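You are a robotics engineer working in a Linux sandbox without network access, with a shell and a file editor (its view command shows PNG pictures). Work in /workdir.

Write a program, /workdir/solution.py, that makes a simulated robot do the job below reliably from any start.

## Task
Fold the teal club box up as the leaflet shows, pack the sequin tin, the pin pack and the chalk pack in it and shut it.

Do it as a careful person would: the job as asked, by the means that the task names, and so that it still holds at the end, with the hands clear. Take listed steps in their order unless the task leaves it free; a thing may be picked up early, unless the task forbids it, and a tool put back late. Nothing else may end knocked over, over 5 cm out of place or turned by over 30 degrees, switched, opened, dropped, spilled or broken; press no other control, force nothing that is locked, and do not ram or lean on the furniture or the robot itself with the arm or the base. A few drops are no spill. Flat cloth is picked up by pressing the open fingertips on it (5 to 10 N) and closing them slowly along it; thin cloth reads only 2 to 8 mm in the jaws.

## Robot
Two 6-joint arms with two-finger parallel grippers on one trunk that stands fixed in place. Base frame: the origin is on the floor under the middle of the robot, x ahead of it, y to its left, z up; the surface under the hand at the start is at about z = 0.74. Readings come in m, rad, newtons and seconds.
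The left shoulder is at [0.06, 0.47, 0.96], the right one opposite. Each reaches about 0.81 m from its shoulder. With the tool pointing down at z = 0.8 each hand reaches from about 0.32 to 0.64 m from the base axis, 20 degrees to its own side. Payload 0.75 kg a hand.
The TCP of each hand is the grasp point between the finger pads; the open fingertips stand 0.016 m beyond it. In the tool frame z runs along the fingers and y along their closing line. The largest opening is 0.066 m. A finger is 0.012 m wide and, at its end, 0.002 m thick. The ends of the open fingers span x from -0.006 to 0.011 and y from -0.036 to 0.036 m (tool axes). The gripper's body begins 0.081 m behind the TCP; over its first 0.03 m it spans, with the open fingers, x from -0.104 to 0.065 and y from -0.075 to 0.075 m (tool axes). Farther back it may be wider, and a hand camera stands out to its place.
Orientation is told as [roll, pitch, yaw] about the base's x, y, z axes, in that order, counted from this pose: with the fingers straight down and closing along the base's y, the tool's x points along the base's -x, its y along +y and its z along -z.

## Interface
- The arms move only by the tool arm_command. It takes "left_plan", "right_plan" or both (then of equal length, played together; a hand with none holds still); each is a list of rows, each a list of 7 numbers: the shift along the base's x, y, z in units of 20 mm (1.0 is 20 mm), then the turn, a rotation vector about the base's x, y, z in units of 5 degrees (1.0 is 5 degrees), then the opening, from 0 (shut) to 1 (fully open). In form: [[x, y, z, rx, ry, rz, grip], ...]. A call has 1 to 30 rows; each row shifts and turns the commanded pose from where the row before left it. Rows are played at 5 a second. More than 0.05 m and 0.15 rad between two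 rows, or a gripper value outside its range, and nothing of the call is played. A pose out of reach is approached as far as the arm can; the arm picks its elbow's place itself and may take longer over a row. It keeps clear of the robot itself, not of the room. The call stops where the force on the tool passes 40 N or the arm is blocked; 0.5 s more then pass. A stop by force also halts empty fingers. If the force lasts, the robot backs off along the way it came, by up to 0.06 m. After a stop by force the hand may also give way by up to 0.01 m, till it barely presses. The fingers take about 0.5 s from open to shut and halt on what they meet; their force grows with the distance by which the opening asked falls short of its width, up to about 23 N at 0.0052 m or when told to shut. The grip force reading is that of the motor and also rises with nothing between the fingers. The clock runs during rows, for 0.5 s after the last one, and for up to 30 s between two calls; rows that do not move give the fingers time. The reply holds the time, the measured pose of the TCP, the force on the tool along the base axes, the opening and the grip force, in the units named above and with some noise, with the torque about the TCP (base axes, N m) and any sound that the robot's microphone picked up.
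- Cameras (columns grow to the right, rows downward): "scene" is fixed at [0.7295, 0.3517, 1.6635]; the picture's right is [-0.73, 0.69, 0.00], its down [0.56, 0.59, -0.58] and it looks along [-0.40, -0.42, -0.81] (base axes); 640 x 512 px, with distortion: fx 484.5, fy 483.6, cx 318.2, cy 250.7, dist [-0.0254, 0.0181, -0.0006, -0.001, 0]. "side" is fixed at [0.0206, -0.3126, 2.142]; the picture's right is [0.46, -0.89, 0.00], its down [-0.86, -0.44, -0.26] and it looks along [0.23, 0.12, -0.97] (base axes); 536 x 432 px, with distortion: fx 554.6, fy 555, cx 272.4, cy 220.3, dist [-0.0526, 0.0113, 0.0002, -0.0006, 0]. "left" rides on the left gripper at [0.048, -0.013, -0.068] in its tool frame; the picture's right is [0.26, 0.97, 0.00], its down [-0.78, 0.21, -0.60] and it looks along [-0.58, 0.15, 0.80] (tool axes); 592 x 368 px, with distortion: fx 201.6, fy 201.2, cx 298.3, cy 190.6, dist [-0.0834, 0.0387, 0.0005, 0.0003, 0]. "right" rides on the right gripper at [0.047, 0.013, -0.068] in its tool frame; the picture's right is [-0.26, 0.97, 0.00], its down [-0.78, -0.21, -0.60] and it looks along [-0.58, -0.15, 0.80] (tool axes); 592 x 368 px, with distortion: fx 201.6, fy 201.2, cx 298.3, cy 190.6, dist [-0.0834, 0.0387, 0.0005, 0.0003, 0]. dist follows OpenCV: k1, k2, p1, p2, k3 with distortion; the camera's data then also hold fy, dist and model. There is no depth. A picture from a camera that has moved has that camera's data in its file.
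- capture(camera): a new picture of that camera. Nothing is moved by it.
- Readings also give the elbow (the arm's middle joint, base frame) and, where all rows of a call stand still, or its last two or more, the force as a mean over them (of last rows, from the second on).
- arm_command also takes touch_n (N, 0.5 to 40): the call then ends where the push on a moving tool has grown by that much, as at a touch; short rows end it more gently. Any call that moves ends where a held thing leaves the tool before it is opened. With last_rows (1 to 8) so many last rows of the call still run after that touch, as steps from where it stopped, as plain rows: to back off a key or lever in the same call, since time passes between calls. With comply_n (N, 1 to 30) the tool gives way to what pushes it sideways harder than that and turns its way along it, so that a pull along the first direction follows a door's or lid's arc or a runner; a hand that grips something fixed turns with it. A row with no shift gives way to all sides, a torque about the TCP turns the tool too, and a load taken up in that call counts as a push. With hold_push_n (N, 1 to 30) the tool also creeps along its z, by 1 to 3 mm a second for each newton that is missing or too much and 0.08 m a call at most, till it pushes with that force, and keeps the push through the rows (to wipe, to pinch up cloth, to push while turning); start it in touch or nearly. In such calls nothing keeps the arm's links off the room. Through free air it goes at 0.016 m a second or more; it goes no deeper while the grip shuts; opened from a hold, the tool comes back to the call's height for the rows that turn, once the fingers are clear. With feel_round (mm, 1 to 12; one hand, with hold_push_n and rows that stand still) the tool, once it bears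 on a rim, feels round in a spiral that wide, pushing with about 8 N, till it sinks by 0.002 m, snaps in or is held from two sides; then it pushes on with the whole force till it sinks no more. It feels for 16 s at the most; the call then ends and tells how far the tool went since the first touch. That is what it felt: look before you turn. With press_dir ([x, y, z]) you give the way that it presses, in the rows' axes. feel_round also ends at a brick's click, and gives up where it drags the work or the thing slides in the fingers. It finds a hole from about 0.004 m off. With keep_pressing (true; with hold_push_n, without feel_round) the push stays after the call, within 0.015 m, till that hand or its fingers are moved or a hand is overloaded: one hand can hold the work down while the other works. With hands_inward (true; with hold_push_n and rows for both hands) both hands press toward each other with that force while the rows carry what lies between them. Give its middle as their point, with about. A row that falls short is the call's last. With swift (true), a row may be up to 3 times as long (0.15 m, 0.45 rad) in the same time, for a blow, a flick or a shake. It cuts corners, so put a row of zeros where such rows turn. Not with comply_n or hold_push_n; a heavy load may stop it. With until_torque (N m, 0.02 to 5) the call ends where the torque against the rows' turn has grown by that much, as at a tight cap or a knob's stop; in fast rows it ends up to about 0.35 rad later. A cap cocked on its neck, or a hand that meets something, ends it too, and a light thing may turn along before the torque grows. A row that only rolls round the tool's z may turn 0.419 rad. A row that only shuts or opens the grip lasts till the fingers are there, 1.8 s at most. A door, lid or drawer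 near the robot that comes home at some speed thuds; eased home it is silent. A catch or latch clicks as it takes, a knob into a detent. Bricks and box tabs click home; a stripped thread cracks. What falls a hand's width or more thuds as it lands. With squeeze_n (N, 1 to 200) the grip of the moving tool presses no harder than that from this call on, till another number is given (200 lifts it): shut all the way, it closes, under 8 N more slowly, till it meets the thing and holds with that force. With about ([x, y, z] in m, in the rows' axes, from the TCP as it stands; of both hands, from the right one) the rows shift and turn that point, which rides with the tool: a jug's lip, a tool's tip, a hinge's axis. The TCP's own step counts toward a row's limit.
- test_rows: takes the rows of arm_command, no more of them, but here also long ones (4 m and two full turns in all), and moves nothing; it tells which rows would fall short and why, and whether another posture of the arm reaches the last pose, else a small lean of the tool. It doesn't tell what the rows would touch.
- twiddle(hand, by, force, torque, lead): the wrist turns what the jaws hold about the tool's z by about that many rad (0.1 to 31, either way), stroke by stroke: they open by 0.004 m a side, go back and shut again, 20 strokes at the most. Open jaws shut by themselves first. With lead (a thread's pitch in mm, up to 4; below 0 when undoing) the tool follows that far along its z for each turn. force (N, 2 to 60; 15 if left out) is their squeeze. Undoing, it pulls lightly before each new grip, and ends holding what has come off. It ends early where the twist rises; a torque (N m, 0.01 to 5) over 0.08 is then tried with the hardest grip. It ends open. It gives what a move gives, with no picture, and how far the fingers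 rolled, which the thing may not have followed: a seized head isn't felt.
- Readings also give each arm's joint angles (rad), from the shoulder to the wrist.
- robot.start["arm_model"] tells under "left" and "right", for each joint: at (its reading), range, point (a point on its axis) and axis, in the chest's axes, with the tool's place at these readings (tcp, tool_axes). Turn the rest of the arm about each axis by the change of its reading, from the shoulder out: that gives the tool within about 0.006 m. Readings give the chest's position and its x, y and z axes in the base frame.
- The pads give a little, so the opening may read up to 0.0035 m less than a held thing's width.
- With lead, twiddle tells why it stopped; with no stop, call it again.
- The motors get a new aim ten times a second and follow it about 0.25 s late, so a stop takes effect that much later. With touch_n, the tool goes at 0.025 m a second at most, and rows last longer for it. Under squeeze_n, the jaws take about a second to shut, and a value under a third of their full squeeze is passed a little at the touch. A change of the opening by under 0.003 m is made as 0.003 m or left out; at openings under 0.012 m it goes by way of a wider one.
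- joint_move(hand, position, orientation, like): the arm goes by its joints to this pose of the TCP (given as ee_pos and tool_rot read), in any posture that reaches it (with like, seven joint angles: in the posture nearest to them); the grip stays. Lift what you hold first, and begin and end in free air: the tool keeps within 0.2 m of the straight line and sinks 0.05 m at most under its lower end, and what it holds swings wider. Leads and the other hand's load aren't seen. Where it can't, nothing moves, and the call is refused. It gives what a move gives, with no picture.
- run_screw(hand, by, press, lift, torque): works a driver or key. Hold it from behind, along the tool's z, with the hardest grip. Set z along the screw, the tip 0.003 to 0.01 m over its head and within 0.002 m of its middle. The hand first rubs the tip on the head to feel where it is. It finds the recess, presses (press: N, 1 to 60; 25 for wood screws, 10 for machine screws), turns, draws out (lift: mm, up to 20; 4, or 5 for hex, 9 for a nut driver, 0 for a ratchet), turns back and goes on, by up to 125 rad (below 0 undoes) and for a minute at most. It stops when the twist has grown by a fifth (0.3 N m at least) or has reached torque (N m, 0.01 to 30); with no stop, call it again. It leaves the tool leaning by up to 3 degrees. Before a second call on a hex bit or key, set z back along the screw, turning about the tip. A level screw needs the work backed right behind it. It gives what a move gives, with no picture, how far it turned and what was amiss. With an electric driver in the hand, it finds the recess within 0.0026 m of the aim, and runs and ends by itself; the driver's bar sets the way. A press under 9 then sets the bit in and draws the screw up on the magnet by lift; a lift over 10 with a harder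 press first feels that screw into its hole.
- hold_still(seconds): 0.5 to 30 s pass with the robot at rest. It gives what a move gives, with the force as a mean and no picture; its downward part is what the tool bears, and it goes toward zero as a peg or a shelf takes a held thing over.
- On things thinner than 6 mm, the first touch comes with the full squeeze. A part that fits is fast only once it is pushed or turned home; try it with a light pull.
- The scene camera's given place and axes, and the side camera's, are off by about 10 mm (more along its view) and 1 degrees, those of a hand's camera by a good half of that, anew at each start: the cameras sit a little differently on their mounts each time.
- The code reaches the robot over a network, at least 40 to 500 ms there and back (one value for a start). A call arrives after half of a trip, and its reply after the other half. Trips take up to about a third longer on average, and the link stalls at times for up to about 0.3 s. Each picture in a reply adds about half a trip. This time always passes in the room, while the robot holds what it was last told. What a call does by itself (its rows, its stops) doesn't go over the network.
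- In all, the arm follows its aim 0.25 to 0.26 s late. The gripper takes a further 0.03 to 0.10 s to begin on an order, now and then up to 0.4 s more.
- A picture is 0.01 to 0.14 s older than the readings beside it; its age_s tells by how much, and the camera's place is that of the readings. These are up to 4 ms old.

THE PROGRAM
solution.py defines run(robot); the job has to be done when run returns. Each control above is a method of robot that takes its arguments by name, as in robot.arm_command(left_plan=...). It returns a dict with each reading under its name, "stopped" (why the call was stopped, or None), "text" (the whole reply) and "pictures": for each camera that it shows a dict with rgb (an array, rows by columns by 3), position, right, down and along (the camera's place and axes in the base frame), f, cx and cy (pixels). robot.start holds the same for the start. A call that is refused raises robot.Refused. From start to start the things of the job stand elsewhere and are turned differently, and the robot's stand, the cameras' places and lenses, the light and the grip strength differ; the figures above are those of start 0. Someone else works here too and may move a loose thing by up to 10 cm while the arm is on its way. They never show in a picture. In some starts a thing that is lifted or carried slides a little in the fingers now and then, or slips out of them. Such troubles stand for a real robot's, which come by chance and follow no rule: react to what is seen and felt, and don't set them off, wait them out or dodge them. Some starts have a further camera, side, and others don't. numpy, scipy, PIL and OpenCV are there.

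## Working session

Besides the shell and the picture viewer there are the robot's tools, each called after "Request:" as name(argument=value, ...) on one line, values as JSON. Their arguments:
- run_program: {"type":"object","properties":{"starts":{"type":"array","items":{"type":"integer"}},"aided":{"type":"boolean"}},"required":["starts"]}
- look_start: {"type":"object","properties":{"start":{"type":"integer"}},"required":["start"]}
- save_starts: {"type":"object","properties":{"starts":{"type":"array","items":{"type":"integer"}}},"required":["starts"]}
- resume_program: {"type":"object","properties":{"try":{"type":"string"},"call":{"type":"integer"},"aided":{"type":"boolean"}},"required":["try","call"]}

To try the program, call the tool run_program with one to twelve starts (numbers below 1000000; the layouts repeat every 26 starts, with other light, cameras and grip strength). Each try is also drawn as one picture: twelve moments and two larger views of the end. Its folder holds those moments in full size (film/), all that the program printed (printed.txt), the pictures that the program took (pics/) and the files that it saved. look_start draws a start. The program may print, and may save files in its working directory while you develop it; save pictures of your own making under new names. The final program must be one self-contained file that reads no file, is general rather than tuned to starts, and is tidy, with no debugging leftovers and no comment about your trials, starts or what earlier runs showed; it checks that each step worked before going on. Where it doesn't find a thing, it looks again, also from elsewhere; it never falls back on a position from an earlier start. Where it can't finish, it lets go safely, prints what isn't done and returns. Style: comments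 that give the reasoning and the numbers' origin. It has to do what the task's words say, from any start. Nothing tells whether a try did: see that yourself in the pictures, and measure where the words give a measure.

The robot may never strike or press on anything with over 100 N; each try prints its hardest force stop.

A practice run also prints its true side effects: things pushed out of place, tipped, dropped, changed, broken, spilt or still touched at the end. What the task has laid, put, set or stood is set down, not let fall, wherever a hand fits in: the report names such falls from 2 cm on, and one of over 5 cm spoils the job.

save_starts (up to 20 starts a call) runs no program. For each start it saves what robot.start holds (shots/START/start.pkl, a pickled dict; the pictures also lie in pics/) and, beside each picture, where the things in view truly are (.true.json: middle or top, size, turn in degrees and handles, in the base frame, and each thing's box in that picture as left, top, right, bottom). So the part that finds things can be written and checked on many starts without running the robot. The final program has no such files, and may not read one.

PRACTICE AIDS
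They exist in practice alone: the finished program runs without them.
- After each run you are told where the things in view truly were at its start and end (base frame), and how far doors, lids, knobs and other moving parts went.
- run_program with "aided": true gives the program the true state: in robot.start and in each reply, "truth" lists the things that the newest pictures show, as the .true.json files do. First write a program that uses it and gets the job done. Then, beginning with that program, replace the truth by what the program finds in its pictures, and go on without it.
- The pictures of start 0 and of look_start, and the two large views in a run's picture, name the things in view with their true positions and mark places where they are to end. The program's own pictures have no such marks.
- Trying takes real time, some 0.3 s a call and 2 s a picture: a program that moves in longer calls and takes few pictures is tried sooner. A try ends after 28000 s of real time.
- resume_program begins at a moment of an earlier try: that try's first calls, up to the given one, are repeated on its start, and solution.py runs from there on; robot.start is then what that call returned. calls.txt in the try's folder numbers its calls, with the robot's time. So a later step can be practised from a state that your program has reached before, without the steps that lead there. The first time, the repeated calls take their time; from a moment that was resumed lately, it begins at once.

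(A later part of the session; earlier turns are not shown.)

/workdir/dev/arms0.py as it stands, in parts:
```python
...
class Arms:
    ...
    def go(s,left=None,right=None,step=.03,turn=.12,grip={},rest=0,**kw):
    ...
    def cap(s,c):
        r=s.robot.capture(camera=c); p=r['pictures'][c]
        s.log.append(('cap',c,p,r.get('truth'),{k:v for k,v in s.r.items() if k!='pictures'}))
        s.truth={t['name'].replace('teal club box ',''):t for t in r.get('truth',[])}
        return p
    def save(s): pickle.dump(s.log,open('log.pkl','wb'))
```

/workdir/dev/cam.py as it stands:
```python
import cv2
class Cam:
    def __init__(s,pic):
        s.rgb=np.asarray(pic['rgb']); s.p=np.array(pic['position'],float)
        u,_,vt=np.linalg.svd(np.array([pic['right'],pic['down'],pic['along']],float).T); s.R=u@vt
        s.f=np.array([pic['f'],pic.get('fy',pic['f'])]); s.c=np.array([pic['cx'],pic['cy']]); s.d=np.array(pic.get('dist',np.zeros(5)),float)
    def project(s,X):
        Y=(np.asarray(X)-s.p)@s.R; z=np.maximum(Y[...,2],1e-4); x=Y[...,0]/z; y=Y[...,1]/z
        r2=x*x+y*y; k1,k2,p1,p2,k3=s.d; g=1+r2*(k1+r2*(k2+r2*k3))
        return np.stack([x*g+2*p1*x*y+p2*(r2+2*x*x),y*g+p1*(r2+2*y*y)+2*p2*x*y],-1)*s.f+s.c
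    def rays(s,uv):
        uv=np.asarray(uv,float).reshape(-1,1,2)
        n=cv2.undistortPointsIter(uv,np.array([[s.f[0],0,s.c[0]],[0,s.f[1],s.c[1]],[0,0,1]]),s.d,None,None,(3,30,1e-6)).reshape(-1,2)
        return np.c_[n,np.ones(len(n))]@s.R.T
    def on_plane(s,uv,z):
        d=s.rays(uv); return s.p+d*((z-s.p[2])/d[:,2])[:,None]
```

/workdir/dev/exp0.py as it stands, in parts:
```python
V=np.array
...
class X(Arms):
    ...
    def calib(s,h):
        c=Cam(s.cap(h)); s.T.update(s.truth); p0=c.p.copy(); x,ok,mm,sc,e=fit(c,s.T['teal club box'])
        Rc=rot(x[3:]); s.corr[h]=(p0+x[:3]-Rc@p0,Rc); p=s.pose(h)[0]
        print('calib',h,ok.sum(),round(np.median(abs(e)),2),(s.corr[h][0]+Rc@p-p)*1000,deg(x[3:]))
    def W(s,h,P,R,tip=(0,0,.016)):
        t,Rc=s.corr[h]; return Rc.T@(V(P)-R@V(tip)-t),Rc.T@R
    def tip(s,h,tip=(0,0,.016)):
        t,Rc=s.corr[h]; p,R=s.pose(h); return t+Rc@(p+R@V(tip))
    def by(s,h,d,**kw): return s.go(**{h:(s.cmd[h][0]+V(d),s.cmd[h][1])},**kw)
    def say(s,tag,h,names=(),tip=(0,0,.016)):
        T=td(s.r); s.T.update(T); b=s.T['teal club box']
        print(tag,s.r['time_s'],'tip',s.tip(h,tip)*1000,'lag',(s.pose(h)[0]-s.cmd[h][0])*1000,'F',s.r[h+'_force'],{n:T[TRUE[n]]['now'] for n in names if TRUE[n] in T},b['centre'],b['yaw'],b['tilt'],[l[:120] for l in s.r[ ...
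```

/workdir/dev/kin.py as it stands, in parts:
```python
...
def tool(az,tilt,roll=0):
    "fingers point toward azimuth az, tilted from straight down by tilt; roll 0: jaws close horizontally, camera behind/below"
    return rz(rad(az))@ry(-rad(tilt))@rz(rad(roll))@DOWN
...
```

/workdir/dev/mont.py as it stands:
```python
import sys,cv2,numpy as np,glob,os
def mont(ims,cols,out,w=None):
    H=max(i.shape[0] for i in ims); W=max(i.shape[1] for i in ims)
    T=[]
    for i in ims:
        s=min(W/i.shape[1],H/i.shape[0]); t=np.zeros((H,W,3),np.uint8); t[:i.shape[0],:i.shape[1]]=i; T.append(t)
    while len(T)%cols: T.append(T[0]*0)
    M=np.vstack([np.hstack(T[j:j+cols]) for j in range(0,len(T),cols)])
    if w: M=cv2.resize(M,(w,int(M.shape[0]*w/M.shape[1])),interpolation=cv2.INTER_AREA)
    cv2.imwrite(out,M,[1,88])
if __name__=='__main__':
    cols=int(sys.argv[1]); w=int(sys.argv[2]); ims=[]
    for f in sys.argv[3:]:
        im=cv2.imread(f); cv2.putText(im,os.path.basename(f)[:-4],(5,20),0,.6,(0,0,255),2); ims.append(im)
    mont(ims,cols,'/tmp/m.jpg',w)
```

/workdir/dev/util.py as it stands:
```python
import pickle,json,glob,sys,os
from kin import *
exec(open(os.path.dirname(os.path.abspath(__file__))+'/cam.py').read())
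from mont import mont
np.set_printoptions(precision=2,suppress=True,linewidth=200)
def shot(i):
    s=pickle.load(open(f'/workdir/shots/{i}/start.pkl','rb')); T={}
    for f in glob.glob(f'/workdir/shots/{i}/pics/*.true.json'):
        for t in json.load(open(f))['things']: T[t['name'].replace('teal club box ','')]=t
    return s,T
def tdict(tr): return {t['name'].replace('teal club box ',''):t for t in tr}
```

View /tmp/m.jpg

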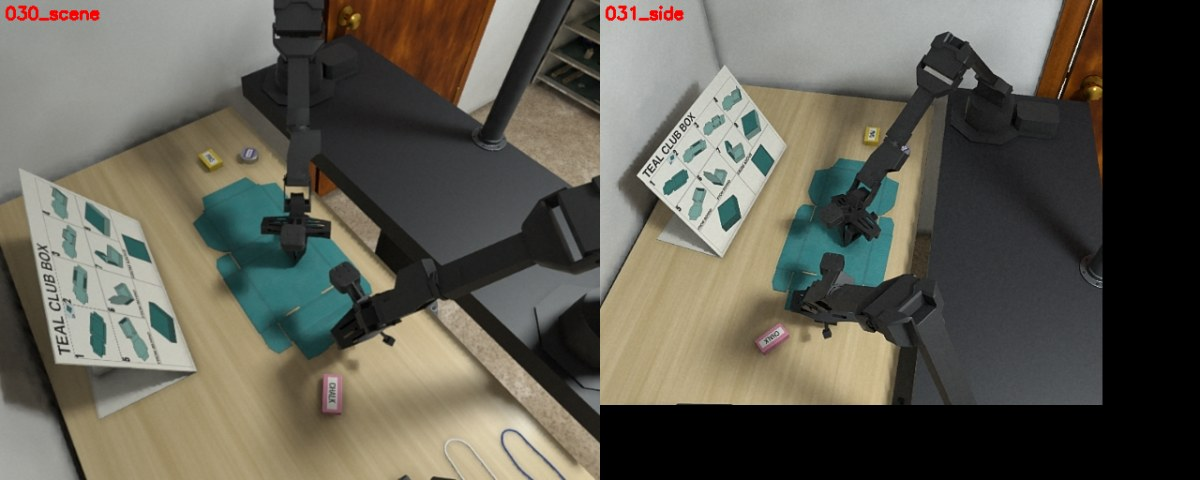

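```bash
cd /workdir/dev; python3 - <<'E'
from util import *
L=pickle.load(open('../runs/005_start24/log.pkl','rb'))
for e in [e for e in L if e[0]=='go'][8:22]:
    r=e[2]; print(r['time_s'],r['right_ee_pos'],r['right_force'],r['right_joint angles'],r['stopped'])
E
```

```text
12.6 [0.383, -0.0281, 0.7597] [-6.8, -9.1, 23.5] [0.955, 0.742, 0.0, 1.539, -0.087, 0.485, 0.113] None
13.6 [0.3847, -0.026, 0.7596] [-7.7, -10.2, 26.7] [0.955, 0.745, 0.0, 1.536, -0.089, 0.473, 0.117] None
15.5 [0.3849, -0.0256, 0.7597] [-6.9, -9.9, 27.2] [0.955, 0.745, 0.0, 1.536, -0.089, 0.473, 0.117] None
18.9 [0.3851, -0.0249, 0.7602] [-2.4, -1.7, 4.7] [0.955, 0.745, 0.0, 1.534, -0.091, 0.471, 0.117] stopped in row 13 (left hand): the force on the tool changed by as much as was asked; the commanded pose now lies on the row's line, as far along as the tool got
19.9 [0.3851, -0.0249, 0.7604] [0.0, -1.0, 1.3] [0.955, 0.745, 0.0, 1.534, -0.091, 0.473, 0.117] None
20.9 [0.3851, -0.0249, 0.7604] [1.1, 0.1, -0.1] [0.955, 0.745, 0.0, 1.534, -0.091, 0.473, 0.117] None
21.8 [0.3851, -0.0249, 0.7604] [0.1, -0.6, 0.0] [0.955, 0.745, 0.0, 1.534, -0.091, 0.473, 0.117] None
22.7 [0.3852, -0.025, 0.7604] [-0.5, -1.7, 3.2] [0.955, 0.745, 0.0, 1.534, -0.091, 0.473, 0.117] None
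23.6 [0.3854, -0.0252, 0.7605] [0.2, -0.9, 0.2] [0.955, 0.745, 0.0, 1.534, -0.091, 0.475, 0.117] None
24.5 [0.3854, -0.0253, 0.7605] [0.1, 0.2, 0.9] [0.955, 0.745, 0.0, 1.534, -0.091, 0.475, 0.117] None
25.4 [0.3854, -0.0252, 0.7605] [-0.8, 0.8, -0.4] [0.955, 0.745, 0.0, 1.534, -0.091, 0.475, 0.117] None
26.4 [0.3854, -0.0252, 0.7605] [0.1, 0.2, 0.2] [0.955, 0.745, 0.0, 1.534, -0.091, 0.475, 0.117] None
27.3 [0.3854, -0.0252, 0.7605] [-0.2, 0.5, 0.5] [0.955, 0.745, 0.0, 1.534, -0.091, 0.475, 0.117] None
28.9 [0.3854, -0.0252, 0.7605] [0.3, 0.3, 0.6] [0.955, 0.745, 0.0, 1.534, -0.091, 0.475, 0.117] None
```

```bash
cd /workdir/dev; cat > e2.py <<'E'
def run(robot):
    A=X(robot); names=('front','top','inner')
    A.go(left=(V([.36,.16,.90]),tool(-60,10)),right=(V([.36,-.14,.90]),tool(40,15)),rest=1); A.cap('scene'); A.cap('side')
    A.calib('right'); A.calib('left')
    R=tool(-90,15)
    A.go(right=A.W('right',[.39,-.03,.76],tool(50,20)),left=A.W('left',[.40,.197,.76],R),grip={'right':0,'left':0},rest=1)
    A.by('left',[0,0,-.05],touch_n=2,step=.004)
    A.by('right',[0,0,-.05],touch_n=2,step=.004)
    A.by('right',[-.007,-.009,-.022]); A.say('hold','right')
    for k in range(6): A.by('left',[0,-.005,0]); A.say('in','left',names)
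    for k in range(14): A.by('left',[0,-.002,.005]); A.say('up','left',names)
    A.cap('scene'); A.cap('side')
    A.save()
E
cat kin.py cam.py box0.py outl_lib.py arms0.py exp0.py e2.py > ../solution.py
```

```text
(no output)
```

Request:
run_program(starts=[24], aided=true)

```text
start 24: the program ran to its end; ended at 31 s after 31 calls; force stops 0; side effects: club box is still touched; picture: runs/006_start24/film.png
truly, at the start (base frame, m): teal club box middle [0.4, 0.003, 0.741], turned 179.0 degrees; sequin tin middle [0.29, -0.387, 0.75], turned 41.0 degrees; teal club box inside top [0.4, 0.001, 0.743], turned 179.0 degrees; pin pack middle [0.387, -0.433, 0.75], turned 92.0 degrees; chalk pack middle [0.501, 0.252, 0.749], turned 50.0 degrees; teal club box front wall middle [0.403, 0.109, 0.741], turned to -0.0 degrees (shut 90.0, open 0.0); teal club box right side middle [0.289, 0.005, 0.741], turned to 0.0 degrees (shut 90.0, open 0.0); teal club box right front ear middle [0.292, 0.113, 0.741], turned to -0.0 degrees (shut 90.0, open 0.0); teal club box lid flap middle [0.393, -0.299, 0.741], turned to 0.0 degrees (shut 90.0, open 0.0); teal club box wall top middle [0.403, 0.136, 0.741], turned to -0.0 degrees (shut 90.0, open 0.0); teal club box left lid wing middle [0.495, -0.209, 0.741], turned to 0.0 degrees (shut 90.0, open 0.0); teal club box inner wall middle [0.404, 0.163, 0.741], turned to 0.0 degrees (shut 90.0, open 0.0); teal club box lid middle [0.395, -0.203, 0.741], turned to 0.0 degrees (shut 90.0, open 0.0); teal club box back wall middle [0.398, -0.103, 0.741], turned to -0.0 degrees (shut 90.0, open 0.0); teal club box right back ear middle [0.287, -0.1, 0.741], turned to 0.0 degrees (shut 90.0, open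 0.0); teal club box left side middle [0.511, 0.0, 0.741], turned to 0.0 degrees (shut 90.0, open 0.0)
truly, at the end (base frame, m): teal club box middle [0.401, 0.004, 0.741], turned 179.0 degrees; sequin tin middle [0.29, -0.387, 0.75], turned 41.0 degrees; teal club box inside top [0.401, 0.002, 0.743], turned 179.0 degrees; pin pack middle [0.387, -0.433, 0.75], turned 92.0 degrees; chalk pack middle [0.501, 0.252, 0.749], turned 50.0 degrees; teal club box back wall middle [0.398, -0.102, 0.742], turned to 0.0 degrees (shut 90.0, open 0.0); teal club box wall top middle [0.404, 0.137, 0.742], turned to -0.0 degrees (shut 90.0, open 0.0); teal club box inner wall middle [0.405, 0.164, 0.742], turned to 0.0 degrees (shut 90.0, open 0.0); teal club box front wall middle [0.404, 0.109, 0.742], turned to 0.0 degrees (shut 90.0, open 0.0); teal club box right side middle [0.29, 0.006, 0.742], turned to 0.0 degrees (shut 90.0, open 0.0); teal club box right back ear middle [0.288, -0.099, 0.742], turned to 0.0 degrees (shut 90.0, open 0.0); teal club box right front ear middle [0.293, 0.114, 0.742], turned to 0.0 degrees (shut 90.0, open 0.0); teal club box left side middle [0.512, 0.001, 0.742], turned to 0.0 degrees (shut 90.0, open 0.0); teal club box left back ear middle [0.509, -0.104, 0.742], turned to 0.0 degrees (shut 90.0, open 0.0); teal club box left front ear middle [0.514, 0.108, 0.742], turned to 0.0 degrees (shut 90.0, open 0.0); teal club box lid middle [0.396, -0.203, 0.742], turned to -0.0 degrees (shut 90.0, open 0.0)
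truly, parts that move: teal club box front wall turns from 90 (shut) to 0 (open) degrees: -0 at the start, -0 to -0 on the way, 0 at the end; teal club box right side turns from 90 (shut) to 0 (open) degrees: 0 at the start, 0 to 0 on the way, 0 at the end; teal club box right front ear turns from 90 (shut) to 0 (open) degrees: -0 at the start, -0 to -0 on the way, 0 at the end; teal club box lid flap turns from 90 (shut) to 0 (open) degrees: 0 at the start, 0 to 0 on the way, 0 at the end; teal club box wall top turns from 90 (shut) to 0 (open) degrees: -0 at the start, -0 to -0 on the way, -0 at the end; teal club box left lid wing turns from 90 (shut) to 0 (open) degrees: 0 at the start, 0 to 0 on the way, 0 at the end; teal club box inner wall turns from 90 (shut) to 0 (open) degrees: 0 at the start, 0 to 0 on the way, 0 at the end; teal club box lid turns from 90 (shut) to 0 (open) degrees: 0 at the start, 0 to 0 on the way, -0 at the end
 0 
in 15.6 tip [397.  181.  738.6] lag [-0.1  4.3  1.2] F [-1.4, 3.5, 1.3] {'front': -0.0, 'top': -0.0, 'inner': -0.0} [0.401, 0.004, 0.741] 179.0 0 
in 16.5 tip [397.4 179.6 739.1] lag [0.5 7.9 1.8] F [-4.5, 7.4, 6.6] {'front': -0.0, 'top': -0.0, 'inner': -0.0} [0.401, 0.004, 0.741] 179.0 0 
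in 17.4 tip [397.6 179.4 739. ] lag [ 0.8 12.6  1.7] F [-7.2, 11.5, 10.8] {'front': -0.0, 'top': -0.0, 'inner': 0.0} [0.401, 0.003, 0.741] 179.0 0 
up 18.4 tip [394.4 167.3 741.2] lag [-1.5  2.5 -0.6] F [-0.8, 0.9, 0.4] {'front': 0.0, 'top': -0.0, 'inner': 0.0} [0.401, 0.003, 0.741] 179.0 0 
up 19.3 tip [393.9 167.7 741.7] lag [-1.9  4.8 -5.1] F [-0.3, 1.5, -0.4] {'front': 0.0, 'top': -0.0, 'inner': 0.0} [0.401, 0.003, 0.741] 179.0 0 
up 20.2 tip [392.5 167.1 742.9] lag [-3.1  6.  -8.8] F [-0.3, 0.2, -1.7] {'front': 0.0, 'top': -0.0, 'inner': 0.0} [0.401, 0.003, 0.741] 179.0 0 
up 21.1 tip [392.3 164.5 747.2] lag [-3.   5.6 -9.5] F [-0.6, 0.5, -1.3] {'front': 0.0, 'top': -0.0, 'inner': 0.0} [0.401, 0.004, 0.741] 179.0 0 
up 22.0 tip [392.1 162.2 752.4] lag [-2.9  5.4 -9.2] F [0.5, -0.2, -1.5] {'front': 0.0, 'top': -0.0, 'inner': 0.0} [0.401, 0.004, 0.741] 179.0 0 
up 22.9 tip [391.9 160.2 756.6] lag [-2.9  5.6 -9.9] F [-1.2, 0.8, -1.5] {'front': 0.0, 'top': -0.0, 'inner': 0.0} [0.401, 0.004, 0.741] 179.0 0 
up 23.9 tip [391.8 157.8 762. ] lag [-2.7  5.4 -9.4] F [0.6, 0.1, -0.9] {'front': 0.0, 'top': -0.0, 'inner': 0.0} [0.401, 0.004, 0.741] 179.0 0 
up 24.8 tip [391.6 155.5 766.6] lag [-2.6  5.2 -9.8] F [0.6, 0.7, -2.3] {'front': 0.0, 'top': -0.0, 'inner': 0.0} [0.401, 0.004, 0.741] 179.0 0 
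up 25.7 tip [391.2 153.7 771.2] lag [ -2.8   5.5 -10.1] F [0.2, 0.4, -2.5] {'front': 0.0, 'top': -0.0, 'inner': 0.0} [0.401, 0.004, 0.741] 179.0 0 
up 26.6 tip [391.  151.3 775.5] lag [ -2.7   5.3 -10.7] F [-0.2, 0.1, -1.4] {'front': 0.0, 'top': -0.0, 'inner': 0.0} [0.401, 0.004, 0.741] 179.0 0 
up 27.6 tip [391.2 149.  780.2] lag [ -2.2   5.2 -10.9] F [-1.0, 0.0, -2.4] {'front': 0.0, 'top': -0.0, 'inner': 0.0} [0.401, 0.004, 0.741] 179.0 0 
up 28.5 tip [391.6 146.7 785.8] lag [ -1.6   5.1 -10.3] F [-0.6, 0.2, -1.2] {'front': 0.0, 'top': -0.0, 'inner': 0.0} [0.401, 0.004, 0.741] 179.0 0 
up 29.4 tip [391.3 144.1 789.8] lag [ -1.6   4.6 -11.2] F [-0.1, 0.7, -1.5] {'front': 0.0, 'top': -0.0, 'inner': 0.0} [0.401, 0.004, 0.741] 179.0 0 
up 30.3 tip [391.5 141.9 794.9] lag [ -1.1   4.6 -11. ] F [0.0, 0.6, -1.9] {'front': 0.0, 'top': -0.0, 'inner': 0.0} [0.401, 0.004, 0.741] 179.0 0
```

```bash
cd /workdir/dev; cat >> exp0.py <<'E'
import builtins
_f=open('out.txt','w')
def print(*a,**k): builtins.print(*a,**k,file=_f,flush=True)
E
cat > e2.py <<'E'
def run(robot):
    A=X(robot); names=('front','top','inner')
    A.go(left=(V([.36,.16,.90]),tool(-60,10)),right=(V([.36,-.14,.90]),tool(40,15)),rest=1); A.cap('scene'); A.cap('side')
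    A.calib('right'); A.calib('left')
    R=tool(-90,35,90); tp=V([0,.034,.016]); tp[1]*=-np.sign(R[2,1])
    A.go(right=A.W('right',[.39,-.04,.76],tool(50,20)),left=A.W('left',[.40,.2,.76],R,tp),grip={'right':0,'left':1},rest=1)
    A.by('left',[0,0,-.05],touch_n=2,step=.004); A.cap('left')
    A.by('right',[0,0,-.05],touch_n=2,step=.004)
    A.by('right',[-.007,-.009,-.022]); A.say('hold','right')
    A.by('left',[0,0,-.002])
    for k in range(10):
        A.by('left',[0,-.004,0]); A.say('in','left',names,tp)
        if A.r['left_force'][1]>8 and k>3: break
    A.cap('left')
    for k in range(14): A.by('left',[0,-.002,.004]); A.say('up','left',names,tp)
    A.cap('scene'); A.cap('left')
    A.save()
E
cat kin.py cam.py box0.py outl_lib.py arms0.py exp0.py e2.py > ../solution.py
```

```text
(no output)
```

Request:
run_program(starts=[24], aided=true)

```text
start 24: the program ran to its end; ended at 34 s after 34 calls; force stops 0; side effects: club box is still touched; picture: runs/007_start24/film.png
truly, at the start (base frame, m): teal club box middle [0.4, 0.003, 0.741], turned 179.0 degrees; sequin tin middle [0.29, -0.387, 0.75], turned 41.0 degrees; teal club box inside top [0.4, 0.001, 0.743], turned 179.0 degrees; pin pack middle [0.387, -0.433, 0.75], turned 92.0 degrees; chalk pack middle [0.501, 0.252, 0.749], turned 50.0 degrees; teal club box front wall middle [0.403, 0.109, 0.741], turned to -0.0 degrees (shut 90.0, open 0.0); teal club box right side middle [0.289, 0.005, 0.741], turned to 0.0 degrees (shut 90.0, open 0.0); teal club box right front ear middle [0.292, 0.113, 0.741], turned to -0.0 degrees (shut 90.0, open 0.0); teal club box lid flap middle [0.393, -0.299, 0.741], turned to 0.0 degrees (shut 90.0, open 0.0); teal club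 box wall top middle [0.403, 0.136, 0.741], turned to -0.0 degrees (shut 90.0, open 0.0); teal club box left lid wing middle [0.495, -0.209, 0.741], turned to 0.0 degrees (shut 90.0, open 0.0); teal club box inner wall middle [0.404, 0.163, 0.741], turned to 0.0 degrees (shut 90.0, open 0.0); teal club box lid middle [0.395, -0.203, 0.741], turned to 0.0 degrees (shut 90.0, open 0.0); teal club box back wall middle [0.398, -0.103, 0.741], turned to -0.0 degrees (shut 90.0, open 0.0); teal club box right back ear middle [0.287, -0.1, 0.741], turned to 0.0 degrees (shut 90.0, open 0.0); teal club box left side middle [0.511, 0.0, 0.741], turned to 0.0 degrees (shut 90.0, open 0.0)
truly, at the end (base frame, m): teal club box middle [0.401, 0.003, 0.741], turned 179.0 degrees; sequin tin middle [0.29, -0.387, 0.75], turned 41.0 degrees; teal club box inside top [0.401, 0.001, 0.743], turned 179.0 degrees; pin pack middle [0.387, -0.433, 0.75], turned 92.0 degrees; chalk pack middle [0.501, 0.252, 0.749], turned 50.0 degrees; teal club box back wall middle [0.399, -0.103, 0.741], turned to 0.0 degrees (shut 90.0, open 0.0); teal club box wall top middle [0.405, 0.136, 0.742], turned to 0.6 degrees (shut 90.0, open 0.0); teal club box inner wall middle [0.405, 0.163, 0.743], turned to 0.7 degrees (shut 90.0, open 0.0); teal club box front wall middle [0.404, 0.109, 0.742], turned to 0.4 degrees (shut 90.0, open 0.0); teal club box right back ear middle [0.288, -0.099, 0.742], turned to 0.0 degrees (shut 90.0, open 0.0); teal club box right side middle [0.291, 0.006, 0.742], turned to 0.0 degrees (shut 90.0, open 0.0); teal club box right front ear middle [0.294, 0.113, 0.742], turned to -0.0 degrees (shut 90.0, open 0.0); teal club box left back ear middle [0.509, -0.105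, 0.742], turned to 0.0 degrees (shut 90.0, open 0.0); teal club box left side middle [0.512, 0.0, 0.742], turned to 0.0 degrees (shut 90.0, open 0.0); teal club box lid middle [0.396, -0.203, 0.742], turned to -0.0 degrees (shut 90.0, open 0.0); teal club box left front ear middle [0.515, 0.108, 0.742], turned to -0.0 degrees (shut 90.0, open 0.0)
truly, parts that move: teal club box front wall turns from 90 (shut) to 0 (open) degrees: -0 at the start, -0 to 1.9 on the way, 0.4 at the end; teal club box right side turns from 90 (shut) to 0 (open) degrees: 0 at the start, 0 to 0 on the way, 0 at the end; teal club box right front ear turns from 90 (shut) to 0 (open) degrees: -0 at the start, -0 to -0 on the way, -0 at the end; teal club box lid flap turns from 90 (shut) to 0 (open) degrees: 0 at the start, 0 to 0 on the way, 0 at the end; teal club box wall top turns from 90 (shut) to 0 (open) degrees: -0 at the start, -0 to 3.7 on the way, 0.6 at the end; teal club box left lid wing turns from 90 (shut) to 0 (open) degrees: 0 at the start, 0 to 0 on the way, 0 at the end; teal club box inner wall turns from 90 (shut) to 0 (open) degrees: 0 at the start, 0 to 3.5 on the way, 0.7 at the end; teal club box lid turns from 90 (shut) to 0 (open) degrees: 0 at the start, 0 to 0 on the way, -0 at the end
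```

```bash
cd /workdir; R=$(ls -d runs/* | tail -1); cut -c1-170 $R/out.txt | sed "s/'//g"; python3 dev/mont.py 2 1200 $(ls $R/pics/*.png | tail -4)
```

```text
calib right 195 0.16 [ 7.5 -6.5  3.6] [ 1.4  1.3 -1.6]
calib left 256 0.13 [11.7 -5.  -8.8] [ 2.  -1.1 -4.7]
STOP stopped in row 10 (left hand): the force on the tool changed by as much as was asked; the commanded pose now lies on the rows line, as far along as the tool got
STOP stopped in row 6 (right hand): the force on the tool changed by as much as was asked; the commanded pose now lies on the rows line, as far along as the tool got
hold 13.2 tip [389.3 -45.1 750.7] lag [ 6.5  8.6 21.8] F [-3.8, -4.2, 19.1] {} [0.401, 0.004, 0.741] 179.0 0 
in 15.1 tip [397.7 201.  736.3] lag [0.1 3.7 2.1] F [-2.5, 4.0, 4.7] {front: 0.0, top: -0.0, inner: -0.0} [0.401, 0.004, 0.741] 179.0 0 
in 16.0 tip [398.5 200.  735.8] lag [1.2 6.8 1.6] F [-3.9, 5.8, 7.4] {front: -0.0, top: -0.0, inner: -0.0} [0.401, 0.004, 0.741] 179.0 0 
in 16.9 tip [399.8 197.9 736. ] lag [2.8 8.8 1.8] F [-3.6, 5.3, 4.6] {front: -0.0, top: -0.0, inner: -0.0} [0.401, 0.004, 0.741] 179.0 0 
in 17.8 tip [400.8 195.7 736.1] lag [ 4.  10.7  2. ] F [-4.4, 9.7, 10.0] {front: -0.0, top: -0.0, inner: -0.0} [0.401, 0.004, 0.741] 179.0 0 
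in 18.7 tip [402.2 191.8 735.8] lag [ 5.6 10.9  1.8] F [-1.6, 7.8, 6.5] {front: -0.0, top: -0.0, inner: -0.0} [0.401, 0.004, 0.741] 179.0 0 
in 19.6 tip [402.5 191.3 736. ] lag [ 6.3 14.3  1.9] F [-6.1, 12.8, 11.9] {front: -0.0, top: -0.0, inner: -0.0} [0.401, 0.004, 0.741] 179.0 0 
up 20.9 tip [402.6 191.  736. ] lag [ 6.4 15.9 -2.2] F [-4.4, 11.0, 8.4] {front: -0.0, top: -0.0, inner: -0.0} [0.401, 0.004, 0.741] 179.0 0 
up 21.8 tip [402.4 190.9 736. ] lag [ 6.5 17.6 -6.3] F [-1.8, 9.2, 3.2] {front: -0.0, top: -0.0, inner: -0.0} [0.401, 0.004, 0.741] 179.0 0 
up 22.7 tip [402.2 190.8 736.1] lag [  6.4  19.2 -10.3] F [0.9, 7.7, -1.1] {front: 0.0, top: -0.0, inner: -0.0} [0.401, 0.003, 0.741] 179.0 0 
up 23.6 tip [401.8 190.7 736.7] lag [  6.2  20.9 -13.8] F [0.4, 8.9, -2.0] {front: 0.4, top: -0.0, inner: -0.0} [0.401, 0.003, 0.741] 179.0 0 
up 24.5 tip [401.8 190.3 739.4] lag [  6.4  22.5 -15.2] F [-0.7, 10.1, -1.3] {front: 1.5, top: 0.5, inner: 0.3} [0.401, 0.003, 0.741] 179.0 0 
up 25.4 tip [401.6 189.7 743. ] lag [  6.4  24.  -15.6] F [-0.9, 11.6, -1.4] {front: 1.9, top: 2.1, inner: 1.8} [0.401, 0.003, 0.741] 179.0 0 
up 26.4 tip [401.6 189.2 746. ] lag [  6.6  25.5 -16.6] F [-2.9, 11.3, -0.9] {front: 1.9, top: 3.7, inner: 3.5} [0.401, 0.003, 0.741] 179.0 0 
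up 27.3 tip [393.8 170.3 755. ] lag [ -0.3   8.9 -10.5] F [-0.2, -0.3, -0.5] {front: 0.4, top: 0.6, inner: 0.7} [0.401, 0.003, 0.741] 179.0 0 
up 28.2 tip [389.7 163.6 758.8] lag [ -3.9   4.1 -10.3] F [-0.9, 1.0, -1.7] {front: 0.4, top: 0.6, inner: 0.7} [0.401, 0.003, 0.741] 179.0 0 
up 29.1 tip [391.5 162.3 762.8] lag [ -1.8   5.1 -10.3] F [-0.9, 1.3, -1.3] {front: 0.4, top: 0.6, inner: 0.7} [0.401, 0.003, 0.741] 179.0 0 
up 30.0 tip [391.1 159.7 766.9] lag [ -1.9   4.6 -10.1] F [0.1, 0.8, -1.3] {front: 0.4, top: 0.6, inner: 0.7} [0.401, 0.003, 0.741] 179.0 0 
up 30.9 tip [390.6 157.2 770.6] lag [ -2.1   4.2 -10.3] F [0.0, 0.6, -1.9] {front: 0.4, top: 0.6, inner: 0.7} [0.401, 0.003, 0.741] 179.0 0 
up 31.9 tip [391.  155.8 774.2] lag [ -1.6   5.  -10.7] F [0.3, 0.5, -1.9] {front: 0.4, top: 0.6, inner: 0.7} [0.401, 0.003, 0.741] 179.0 0 
up 32.8 tip [390.6 153.2 777.3] lag [ -1.7   4.5 -11.5] F [-1.2, 0.2, -1.2] {front: 0.4, top: 0.6, inner: 0.7} [0.401, 0.003, 0.741] 179.0 0 
```

```bash
cd /workdir/dev; cat > e2.py <<'E'
def run(robot):
    A=X(robot); names=('front','top','inner')
    A.go(left=(V([.36,.16,.90]),tool(-60,10)),right=(V([.36,-.14,.90]),tool(40,15)),rest=1); A.cap('scene'); A.cap('side')
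    A.calib('right'); A.calib('left')
    R=tool(-90,45,90); tp=V([0,.034,.016]); tp[1]*=-np.sign(R[2,1])
    A.go(right=A.W('right',[.39,-.075,.76],tool(50,20)),left=A.W('left',[.40,.2,.76],R,tp),grip={'right':0,'left':1},rest=1)
    A.by('left',[0,0,-.05],touch_n=2,step=.004); z0=A.tip('left',tp)[2]
    A.by('right',[0,0,-.05],touch_n=2,step=.004)
    A.by('right',[-.005,-.007,-.018]); A.say('hold','right')
    P=lambda y,z: A.W('left',[.4,y,z0+z],R,tp)
    for k in range(3):
        A.go(left=[P(.2,0),P(.175,0)],step=.008); A.say('in','left',names,tp)
        A.go(left=[P(.175,.02),P(.168,.04)],step=.008); A.say('up','left',names,tp)
        A.go(left=[P(.21,.03),P(.21,.0)],step=.02); A.say('off','left',names,tp)
    A.go(left=[P(.2,0),P(.175,0)],step=.008); A.say('in','left',names,tp)
    for y,z in[(.17,.02),(.16,.035),(.14,.04),(.12,.04),(.10,.04),(.08,.04)]:
        A.go(left=P(y,z),step=.008); A.say('fold','left',names,tp)
    A.cap('scene'); A.cap('left')
    for y in(.08,.07,.06,.05):
        A.go(left=P(y,.04),step=.015); A.say('fold','left',names,tp)
        A.go(left=P(.2,.02),step=.03); A.say('off','left',names,tp)
    A.r=robot.hold_still(seconds=5); A.say('wait','left',names,tp)
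    A.cap('scene'); A.cap('left')
    A.save()
E
cat kin.py cam.py box0.py outl_lib.py arms0.py exp0.py e2.py > ../solution.py
```

```text
(no output)
```

Request:
run_program(starts=[24], aided=true)

```text
start 24: the program ran to its end; ended at 63 s after 38 calls; force stops 0; side effects: club box back is still touched; picture: runs/008_start24/film.png
truly, at the start (base frame, m): teal club box middle [0.4, 0.003, 0.741], turned 179.0 degrees; sequin tin middle [0.29, -0.387, 0.75], turned 41.0 degrees; teal club box inside top [0.4, 0.001, 0.743], turned 179.0 degrees; pin pack middle [0.387, -0.433, 0.75], turned 92.0 degrees; chalk pack middle [0.501, 0.252, 0.749], turned 50.0 degrees; teal club box front wall middle [0.403, 0.109, 0.741], turned to -0.0 degrees (shut 90.0, open 0.0); teal club box right side middle [0.289, 0.005, 0.741], turned to 0.0 degrees (shut 90.0, open 0.0); teal club box right front ear middle [0.292, 0.113, 0.741], turned to -0.0 degrees (shut 90.0, open 0.0); teal club box lid flap middle [0.393, -0.299, 0.741], turned to 0.0 degrees (shut 90.0, open 0.0); teal club box wall top middle [0.403, 0.136, 0.741], turned to -0.0 degrees (shut 90.0, open 0.0); teal club box left lid wing middle [0.495, -0.209, 0.741], turned to 0.0 degrees (shut 90.0, open 0.0); teal club box inner wall middle [0.404, 0.163, 0.741], turned to 0.0 degrees (shut 90.0, open 0.0); teal club box lid middle [0.395, -0.203, 0.741], turned to 0.0 degrees (shut 90.0, open 0.0); teal club box back wall middle [0.398, -0.103, 0.741], turned to -0.0 degrees (shut 90.0, open 0.0); teal club box right back ear middle [0.287, -0.1, 0.741], turned to 0.0 degrees (shut 90.0, open 0.0); teal club box left side middle [0.511, 0.0, 0.741], turned to 0.0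 degrees (shut 90.0, open 0.0)
truly, at the end (base frame, m): teal club box middle [0.406, 0.001, 0.741], turned 177.0 degrees; sequin tin middle [0.29, -0.387, 0.75], turned 41.0 degrees; teal club box inside top [0.406, -0.001, 0.743], turned 177.0 degrees; pin pack middle [0.387, -0.433, 0.75], turned 92.0 degrees; chalk pack middle [0.501, 0.252, 0.749], turned 50.0 degrees; teal club box back wall middle [0.4, -0.105, 0.741], turned to -0.0 degrees (shut 90.0, open 0.0); teal club box inner wall middle [0.414, 0.161, 0.742], turned to 0.4 degrees (shut 90.0, open 0.0); teal club box wall top middle [0.413, 0.134, 0.742], turned to 0.3 degrees (shut 90.0, open 0.0); teal club box right back ear middle [0.29, -0.098, 0.742], turned to 1.0 degrees (shut 90.0, open 0.0); teal club box front wall middle [0.411, 0.106, 0.742], turned to 0.3 degrees (shut 90.0, open 0.0); teal club box right front ear middle [0.301, 0.114, 0.742], turned to 0.1 degrees (shut 90.0, open 0.0); teal club box lid middle [0.395, -0.205, 0.741], turned to 0.0 degrees (shut 90.0, open 0.0); teal club box right side middle [0.295, 0.007, 0.742], turned to 0.0 degrees (shut 90.0, open 0.0); teal club box left back ear middle [0.51, -0.11, 0.742], turned to 0.9 degrees (shut 90.0, open 0.0); teal club box right lid wing middle [0.294, -0.203, 0.742], turned to 0.0 degrees (shut 90.0, open 0.0); teal club box left side middle [0.516, -0.005, 0.742], turned to 0.0 degrees (shut 90.0, open 0.0)
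truly, parts that move: teal club box front wall turns from 90 (shut) to 0 (open) degrees: -0 at the start, -0 to 4.6 on the way, 0.3 at the end; teal club box right side turns from 90 (shut) to 0 (open) degrees: 0 at the start, 0 to 0 on the way, 0 at the end; teal club box right front ear turns from 90 (shut) to 0 (open) degrees: -0 at the start, -0 to 0.1 on the way, 0.1 at the end; teal club box lid flap turns from 90 (shut) to 0 (open) degrees: 0 at the start, 0 to 0 on the way, 0 at the end; teal club box wall top turns from 90 (shut) to 0 (open) degrees: -0 at the start, -0 to 2.1 on the way, 0.3 at the end; teal club box left lid wing turns from 90 (shut) to 0 (open) degrees: 0 at the start, 0 to 0 on the way, 0 at the end; teal club box inner wall turns from 90 (shut) to 0 (open) degrees: 0 at the start, 0 to 1.7 on the way, 0.4 at the end; teal club box lid turns from 90 (shut) to 0 (open) degrees: 0 at the start, 0 to 0 on the way, 0 at the end
```

```bash
cd /workdir; R=$(ls -d runs/* | tail -1); cut -c1-170 $R/out.txt | sed "s/'//g" | grep -v STOP; python3 dev/mont.py 2 1200 $(ls $R/pics/*.png | tail -4)
```

```text
calib right 194 0.16 [ 7.7 -6.7  3.6] [ 1.4  1.3 -1.6]
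calib left 256 0.14 [11.7 -5.  -8.8] [ 2.  -1.1 -4.7]
hold 13.1 tip [389.1 -80.5 749.7] lag [ 4.6  6.7 17.7] F [-2.7, -4.0, 17.9] {} [0.4, 0.003, 0.741] 179.0 0 
in 14.9 tip [406.6 188.6 736.1] lag [ 5.7 13.8 -0.6] F [-2.6, 8.3, 4.6] {front: -0.0, top: -0.0, inner: -0.0} [0.4, 0.003, 0.741] 179.0 0 
up 16.9 tip [397.3 173.2 767.4] lag [-2.5  4.1 -8.9] F [-0.3, 1.0, -0.7] {front: 0.7, top: 0.9, inner: 0.7} [0.4, 0.004, 0.741] 179.0 0 
off 18.6 tip [400.9 208.2 739.9] lag [ 1.  -1.5  3.9] F [0.1, -0.2, 1.6] {front: 0.7, top: 0.9, inner: 0.7} [0.4, 0.004, 0.741] 179.0 0 
in 20.5 tip [400.8 181.5 735.8] lag [ 0.3  6.3 -0.5] F [-1.9, 1.4, 0.8] {front: 1.7, top: 0.9, inner: 0.7} [0.4, 0.004, 0.743] 179.0 1 
up 22.4 tip [397.3 175.6 765.8] lag [ -2.6   6.4 -10.6] F [-0.5, 1.2, -1.8] {front: 4.6, top: 2.1, inner: 1.7} [0.4, 0.003, 0.751] 179.0 6 
off 24.1 tip [400.5 208.1 739.5] lag [ 0.6 -1.7  3.5] F [0.2, 0.3, 0.7] {front: -0.0, top: 1.0, inner: 1.2} [0.4, 0.004, 0.742] 179.0 0 
in 26.1 tip [404.3 190.6 736. ] lag [ 3.6 15.5 -0.8] F [-7.2, 12.4, 7.9] {front: 0.0, top: 0.5, inner: 0.6} [0.402, 0.002, 0.741] 178.0 0 
up 28.0 tip [395.6 172.1 767. ] lag [-4.2  2.9 -9.2] F [-1.2, -0.6, -1.4] {front: -0.0, top: 0.7, inner: 0.8} [0.402, 0.002, 0.742] 178.0 0 
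off 29.7 tip [400.5 207.9 739.7] lag [ 0.6 -1.9  3.7] F [0.0, 0.1, 0.6] {front: -0.0, top: 0.7, inner: 0.8} [0.402, 0.002, 0.742] 178.0 0 
in 31.6 tip [403.4 190.  735.8] lag [ 2.8 14.9 -0.9] F [-6.6, 11.8, 8.3] {front: -0.0, top: 0.4, inner: 0.5} [0.404, 0.001, 0.741] 177.0 0 
fold 32.9 tip [403.4 189.3 742.3] lag [  2.8  18.2 -14.8] F [-1.2, 8.5, -2.0] {front: 1.9, top: 0.7, inner: 0.5} [0.404, 0.001, 0.742] 177.0 0 
fold 34.2 tip [394.7 164.5 761.3] lag [-5.2  3.2 -9.9] F [-0.6, 0.1, -0.9] {front: 0.3, top: 0.3, inner: 0.4} [0.405, 0.0, 0.741] 177.0 0 
fold 35.6 tip [397.5 144.7 769.8] lag [-2.5  3.9 -6.5] F [-1.5, 1.6, -1.0] {front: 0.3, top: 0.3, inner: 0.4} [0.405, 0.0, 0.741] 177.0 0 
fold 36.9 tip [399.5 123.4 774.8] lag [-0.7  3.2 -1.4] F [-1.4, 1.3, 0.3] {front: 0.3, top: 0.3, inner: 0.4} [0.405, 0.0, 0.741] 177.0 0 
fold 38.2 tip [398.8 104.  773.8] lag [-1.4  3.6 -2.4] F [-1.7, 1.6, 0.3] {front: 0.3, top: 0.3, inner: 0.4} [0.405, 0.0, 0.741] 177.0 0 
fold 39.5 tip [399.3  84.7 773.3] lag [-1.1  4.3 -2.9] F [-1.1, 2.2, 0.5] {front: 0.3, top: 0.3, inner: 0.4} [0.405, 0.0, 0.741] 177.0 0 
fold 41.1 tip [399.5  84.3 773.4] lag [-0.9  4.  -2.8] F [-1.8, 1.8, 0.3] {front: 0.3, top: 0.3, inner: 0.4} [0.405, 0.0, 0.741] 177.0 0 
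off 42.8 tip [399.6 200.1 751.5] lag [-0.1 -0.3 -4.6] F [1.4, -0.4, -1.5] {front: 0.3, top: 0.3, inner: 0.4} [0.405, 0.0, 0.741] 177.0 0 
fold 45.3 tip [399.   73.8 772.8] lag [-1.3  3.4 -3.4] F [-2.4, 1.3, 1.2] {front: 0.3, top: 0.3, inner: 0.4} [0.406, 0.0, 0.741] 177.0 0 
off 47.1 tip [399.5 199.6 751.1] lag [-0.2 -0.8 -5. ] F [2.2, -0.5, -1.8] {front: 0.3, top: 0.3, inner: 0.4} [0.406, 0.0, 0.741] 177.0 0 
fold 49.8 tip [398.6  64.1 773.3] lag [-1.6  3.6 -2.9] F [-1.6, 1.5, 0.5] {front: 0.3, top: 0.3, inner: 0.4} [0.406, 0.0, 0.741] 177.0 0 
off 51.5 tip [400.  200.3 751.3] lag [ 0.2 -0.1 -4.8] F [1.5, -0.4, -1.1] {front: 0.3, top: 0.3, inner: 0.4} [0.406, 0.0, 0.741] 177.0 0 
fold 54.4 tip [400.3  54.9 773.5] lag [-0.   4.6 -2.7] F [-2.0, 2.0, 1.5] {front: 0.3, top: 0.3, inner: 0.4} [0.406, 0.0, 0.741] 177.0 0 
off 56.3 tip [400.2 200.3 752.6] lag [ 0.6 -0.  -3.5] F [1.3, -0.4, -2.2] {front: 0.3, top: 0.3, inner: 0.4} [0.406, 0.001, 0.741] 177.0 0 
wait 62.0 tip [399.3 200.7 752.9] lag [-0.5  0.4 -3.2] F [0.7, -0.8, -1.2] {front: 0.3, top: 0.3, inner: 0.4} [0.406, 0.001, 0.741] 177.0 0 
```

```bash
cd /workdir/dev; cat > e2.py <<'E'
def run(robot):
    A=X(robot); names=('front','top','inner')
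    A.go(left=(V([.36,.16,.90]),tool(-60,10)),right=(V([.36,-.14,.90]),tool(40,15)),rest=1); A.cap('scene'); A.cap('side')
    A.calib('right'); A.calib('left')
    R=tool(-90,45,90); tp=V([0,.034,.016]); tp[1]*=-np.sign(R[2,1])
    A.go(right=A.W('right',[.39,-.045,.76],tool(50,25)),left=A.W('left',[.40,.2,.76],R,tp),grip={'right':0,'left':1},rest=1)
    A.by('left',[0,0,-.05],touch_n=2,step=.004); z0=A.tip('left',tp)[2]
    A.by('right',[0,0,-.05],touch_n=2,step=.004)
    A.by('right',[-.005,-.007,-.018]); A.say('hold','right')
    P=lambda y,z: A.W('left',[.4,y,z0+z],R,tp)
    for k in range(5):
        A.go(left=[P(.2,0),P(.175,0)],step=.008); A.say('in','left',names,tp)
        A.go(left=[P(.175,.02),P(.168,.04)],step=.008); A.say('up','left',names,tp)
        if A.T['front wall']['now']>4: break
        A.go(left=[P(.21,.03),P(.21,.0)],step=.02); A.say('off','left',names,tp)
    for y,z in[(.155,.06),(.14,.075)]:
        A.go(left=P(y,z),step=.008); A.say('fold','left',names,tp)
    A.go(left=P(.21,.05),grip={'left':1}); A.say('off','left',names,tp)
    tp=V([0,0,.016]); A.go(left=P(.21,.005),grip={'left':0}); A.say('off','left',names,tp)
    A.go(left=P(.17,.005),step=.01); A.say('in','left',names,tp)
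    for y,z in[(.15,.03),(.13,.04),(.11,.045),(.09,.045),(.07,.04),(.055,.035),(.04,.03)]:
        A.go(left=P(y,z),step=.01); A.say('fold','left',names,tp)
        if y==.07: A.cap('scene')
        A.go(left=P(.19,.015),step=.02); A.say('off','left',names,tp)
    for k in range(3): A.r=robot.hold_still(seconds=3); A.say('wait','left',names,tp)
    A.cap('scene'); A.cap('left'); A.cap('right')
    A.save()
E
cat kin.py cam.py box0.py outl_lib.py arms0.py exp0.py e2.py > ../solution.py
```

```text
(no output)
```

Request:
run_program(starts=[24], aided=true)

```text
start 24: the program ran to its end; ended at 75 s after 40 calls; force stops 0; side effects: club box is still touched; picture: runs/009_start24/film.png
truly, at the start (base frame, m): teal club box middle [0.4, 0.003, 0.741], turned 179.0 degrees; sequin tin middle [0.29, -0.387, 0.75], turned 41.0 degrees; teal club box inside top [0.4, 0.001, 0.743], turned 179.0 degrees; pin pack middle [0.387, -0.433, 0.75], turned 92.0 degrees; chalk pack middle [0.501, 0.252, 0.749], turned 50.0 degrees; teal club box front wall middle [0.403, 0.109, 0.741], turned to -0.0 degrees (shut 90.0, open 0.0); teal club box right side middle [0.289, 0.005, 0.741], turned to 0.0 degrees (shut 90.0, open 0.0); teal club box right front ear middle [0.292, 0.113, 0.741], turned to -0.0 degrees (shut 90.0, open 0.0); teal club box lid flap middle [0.393, -0.299, 0.741], turned to 0.0 degrees (shut 90.0, open 0.0); teal club box wall top middle [0.403, 0.136, 0.741], turned to -0.0 degrees (shut 90.0, open 0.0); teal club box left lid wing middle [0.495, -0.209, 0.741], turned to 0.0 degrees (shut 90.0, open 0.0); teal club box inner wall middle [0.404, 0.163, 0.741], turned to 0.0 degrees (shut 90.0, open 0.0); teal club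 box lid middle [0.395, -0.203, 0.741], turned to 0.0 degrees (shut 90.0, open 0.0); teal club box back wall middle [0.398, -0.103, 0.741], turned to -0.0 degrees (shut 90.0, open 0.0); teal club box right back ear middle [0.287, -0.1, 0.741], turned to 0.0 degrees (shut 90.0, open 0.0); teal club box left side middle [0.511, 0.0, 0.741], turned to 0.0 degrees (shut 90.0, open 0.0)
truly, at the end (base frame, m): teal club box middle [0.418, -0.016, 0.741], turned 171.0 degrees; sequin tin middle [0.29, -0.387, 0.75], turned 41.0 degrees; teal club box inside top [0.418, -0.017, 0.743], turned 171.0 degrees; pin pack middle [0.387, -0.433, 0.75], turned 92.0 degrees; chalk pack middle [0.501, 0.252, 0.749], turned 50.0 degrees; teal club box back wall middle [0.401, -0.12, 0.741], turned to 0.0 degrees (shut 90.0, open 0.0); teal club box right front ear middle [0.326, 0.108, 0.742], turned to 0.0 degrees (shut 90.0, open 0.0); teal club box right side middle [0.309, 0.002, 0.742], turned to 0.0 degrees (shut 90.0, open 0.0); teal club box right back ear middle [0.292, -0.102, 0.742], turned to 0.9 degrees (shut 90.0, open 0.0); teal club box wall top middle [0.434, 0.087, 0.788], turned to 4.1 degrees (shut 90.0, open 0.0); teal club box inner wall middle [0.436, 0.095, 0.814], turned to 4.5 degrees (shut 90.0, open 0.0); teal club box front wall middle [0.432, 0.075, 0.763], turned to 64.4 degrees (shut 90.0, open 0.0); teal club box left side middle [0.527, -0.033, 0.742], turned to 0.0 degrees (shut 90.0, open 0.0); teal club box left back ear middle [0.51, -0.137, 0.742], turned to 0.9 degrees (shut 90.0, open 0.0); teal club box lid middle [0.385, -0.219, 0.742], turned to -0.0 degrees (shut 90.0, open 0.0); teal club box right lid wing middle [0.286, -0.206, 0.742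], turned to 0.0 degrees (shut 90.0, open 0.0)
truly, parts that move: teal club box front wall turns from 90 (shut) to 0 (open) degrees: -0 at the start, -0 to 129.6 on the way, 64.4 at the end; teal club box right side turns from 90 (shut) to 0 (open) degrees: 0 at the start, 0 to 0 on the way, 0 at the end; teal club box right front ear turns from 90 (shut) to 0 (open) degrees: -0 at the start, -0 to -0 on the way, 0 at the end; teal club box lid flap turns from 90 (shut) to 0 (open) degrees: 0 at the start, 0 to 0 on the way, 0 at the end; teal club box wall top turns from 90 (shut) to 0 (open) degrees: -0 at the start, -0.1 to 13.7 on the way, 4.1 at the end; teal club box left lid wing turns from 90 (shut) to 0 (open) degrees: 0 at the start, 0 to 0 on the way, 0 at the end; teal club box inner wall turns from 90 (shut) to 0 (open) degrees: 0 at the start, -0.2 to 13.5 on the way, 4.5 at the end; teal club box lid turns from 90 (shut) to 0 (open) degrees: 0 at the start, 0 to 0 on the way, -0 at the end
```

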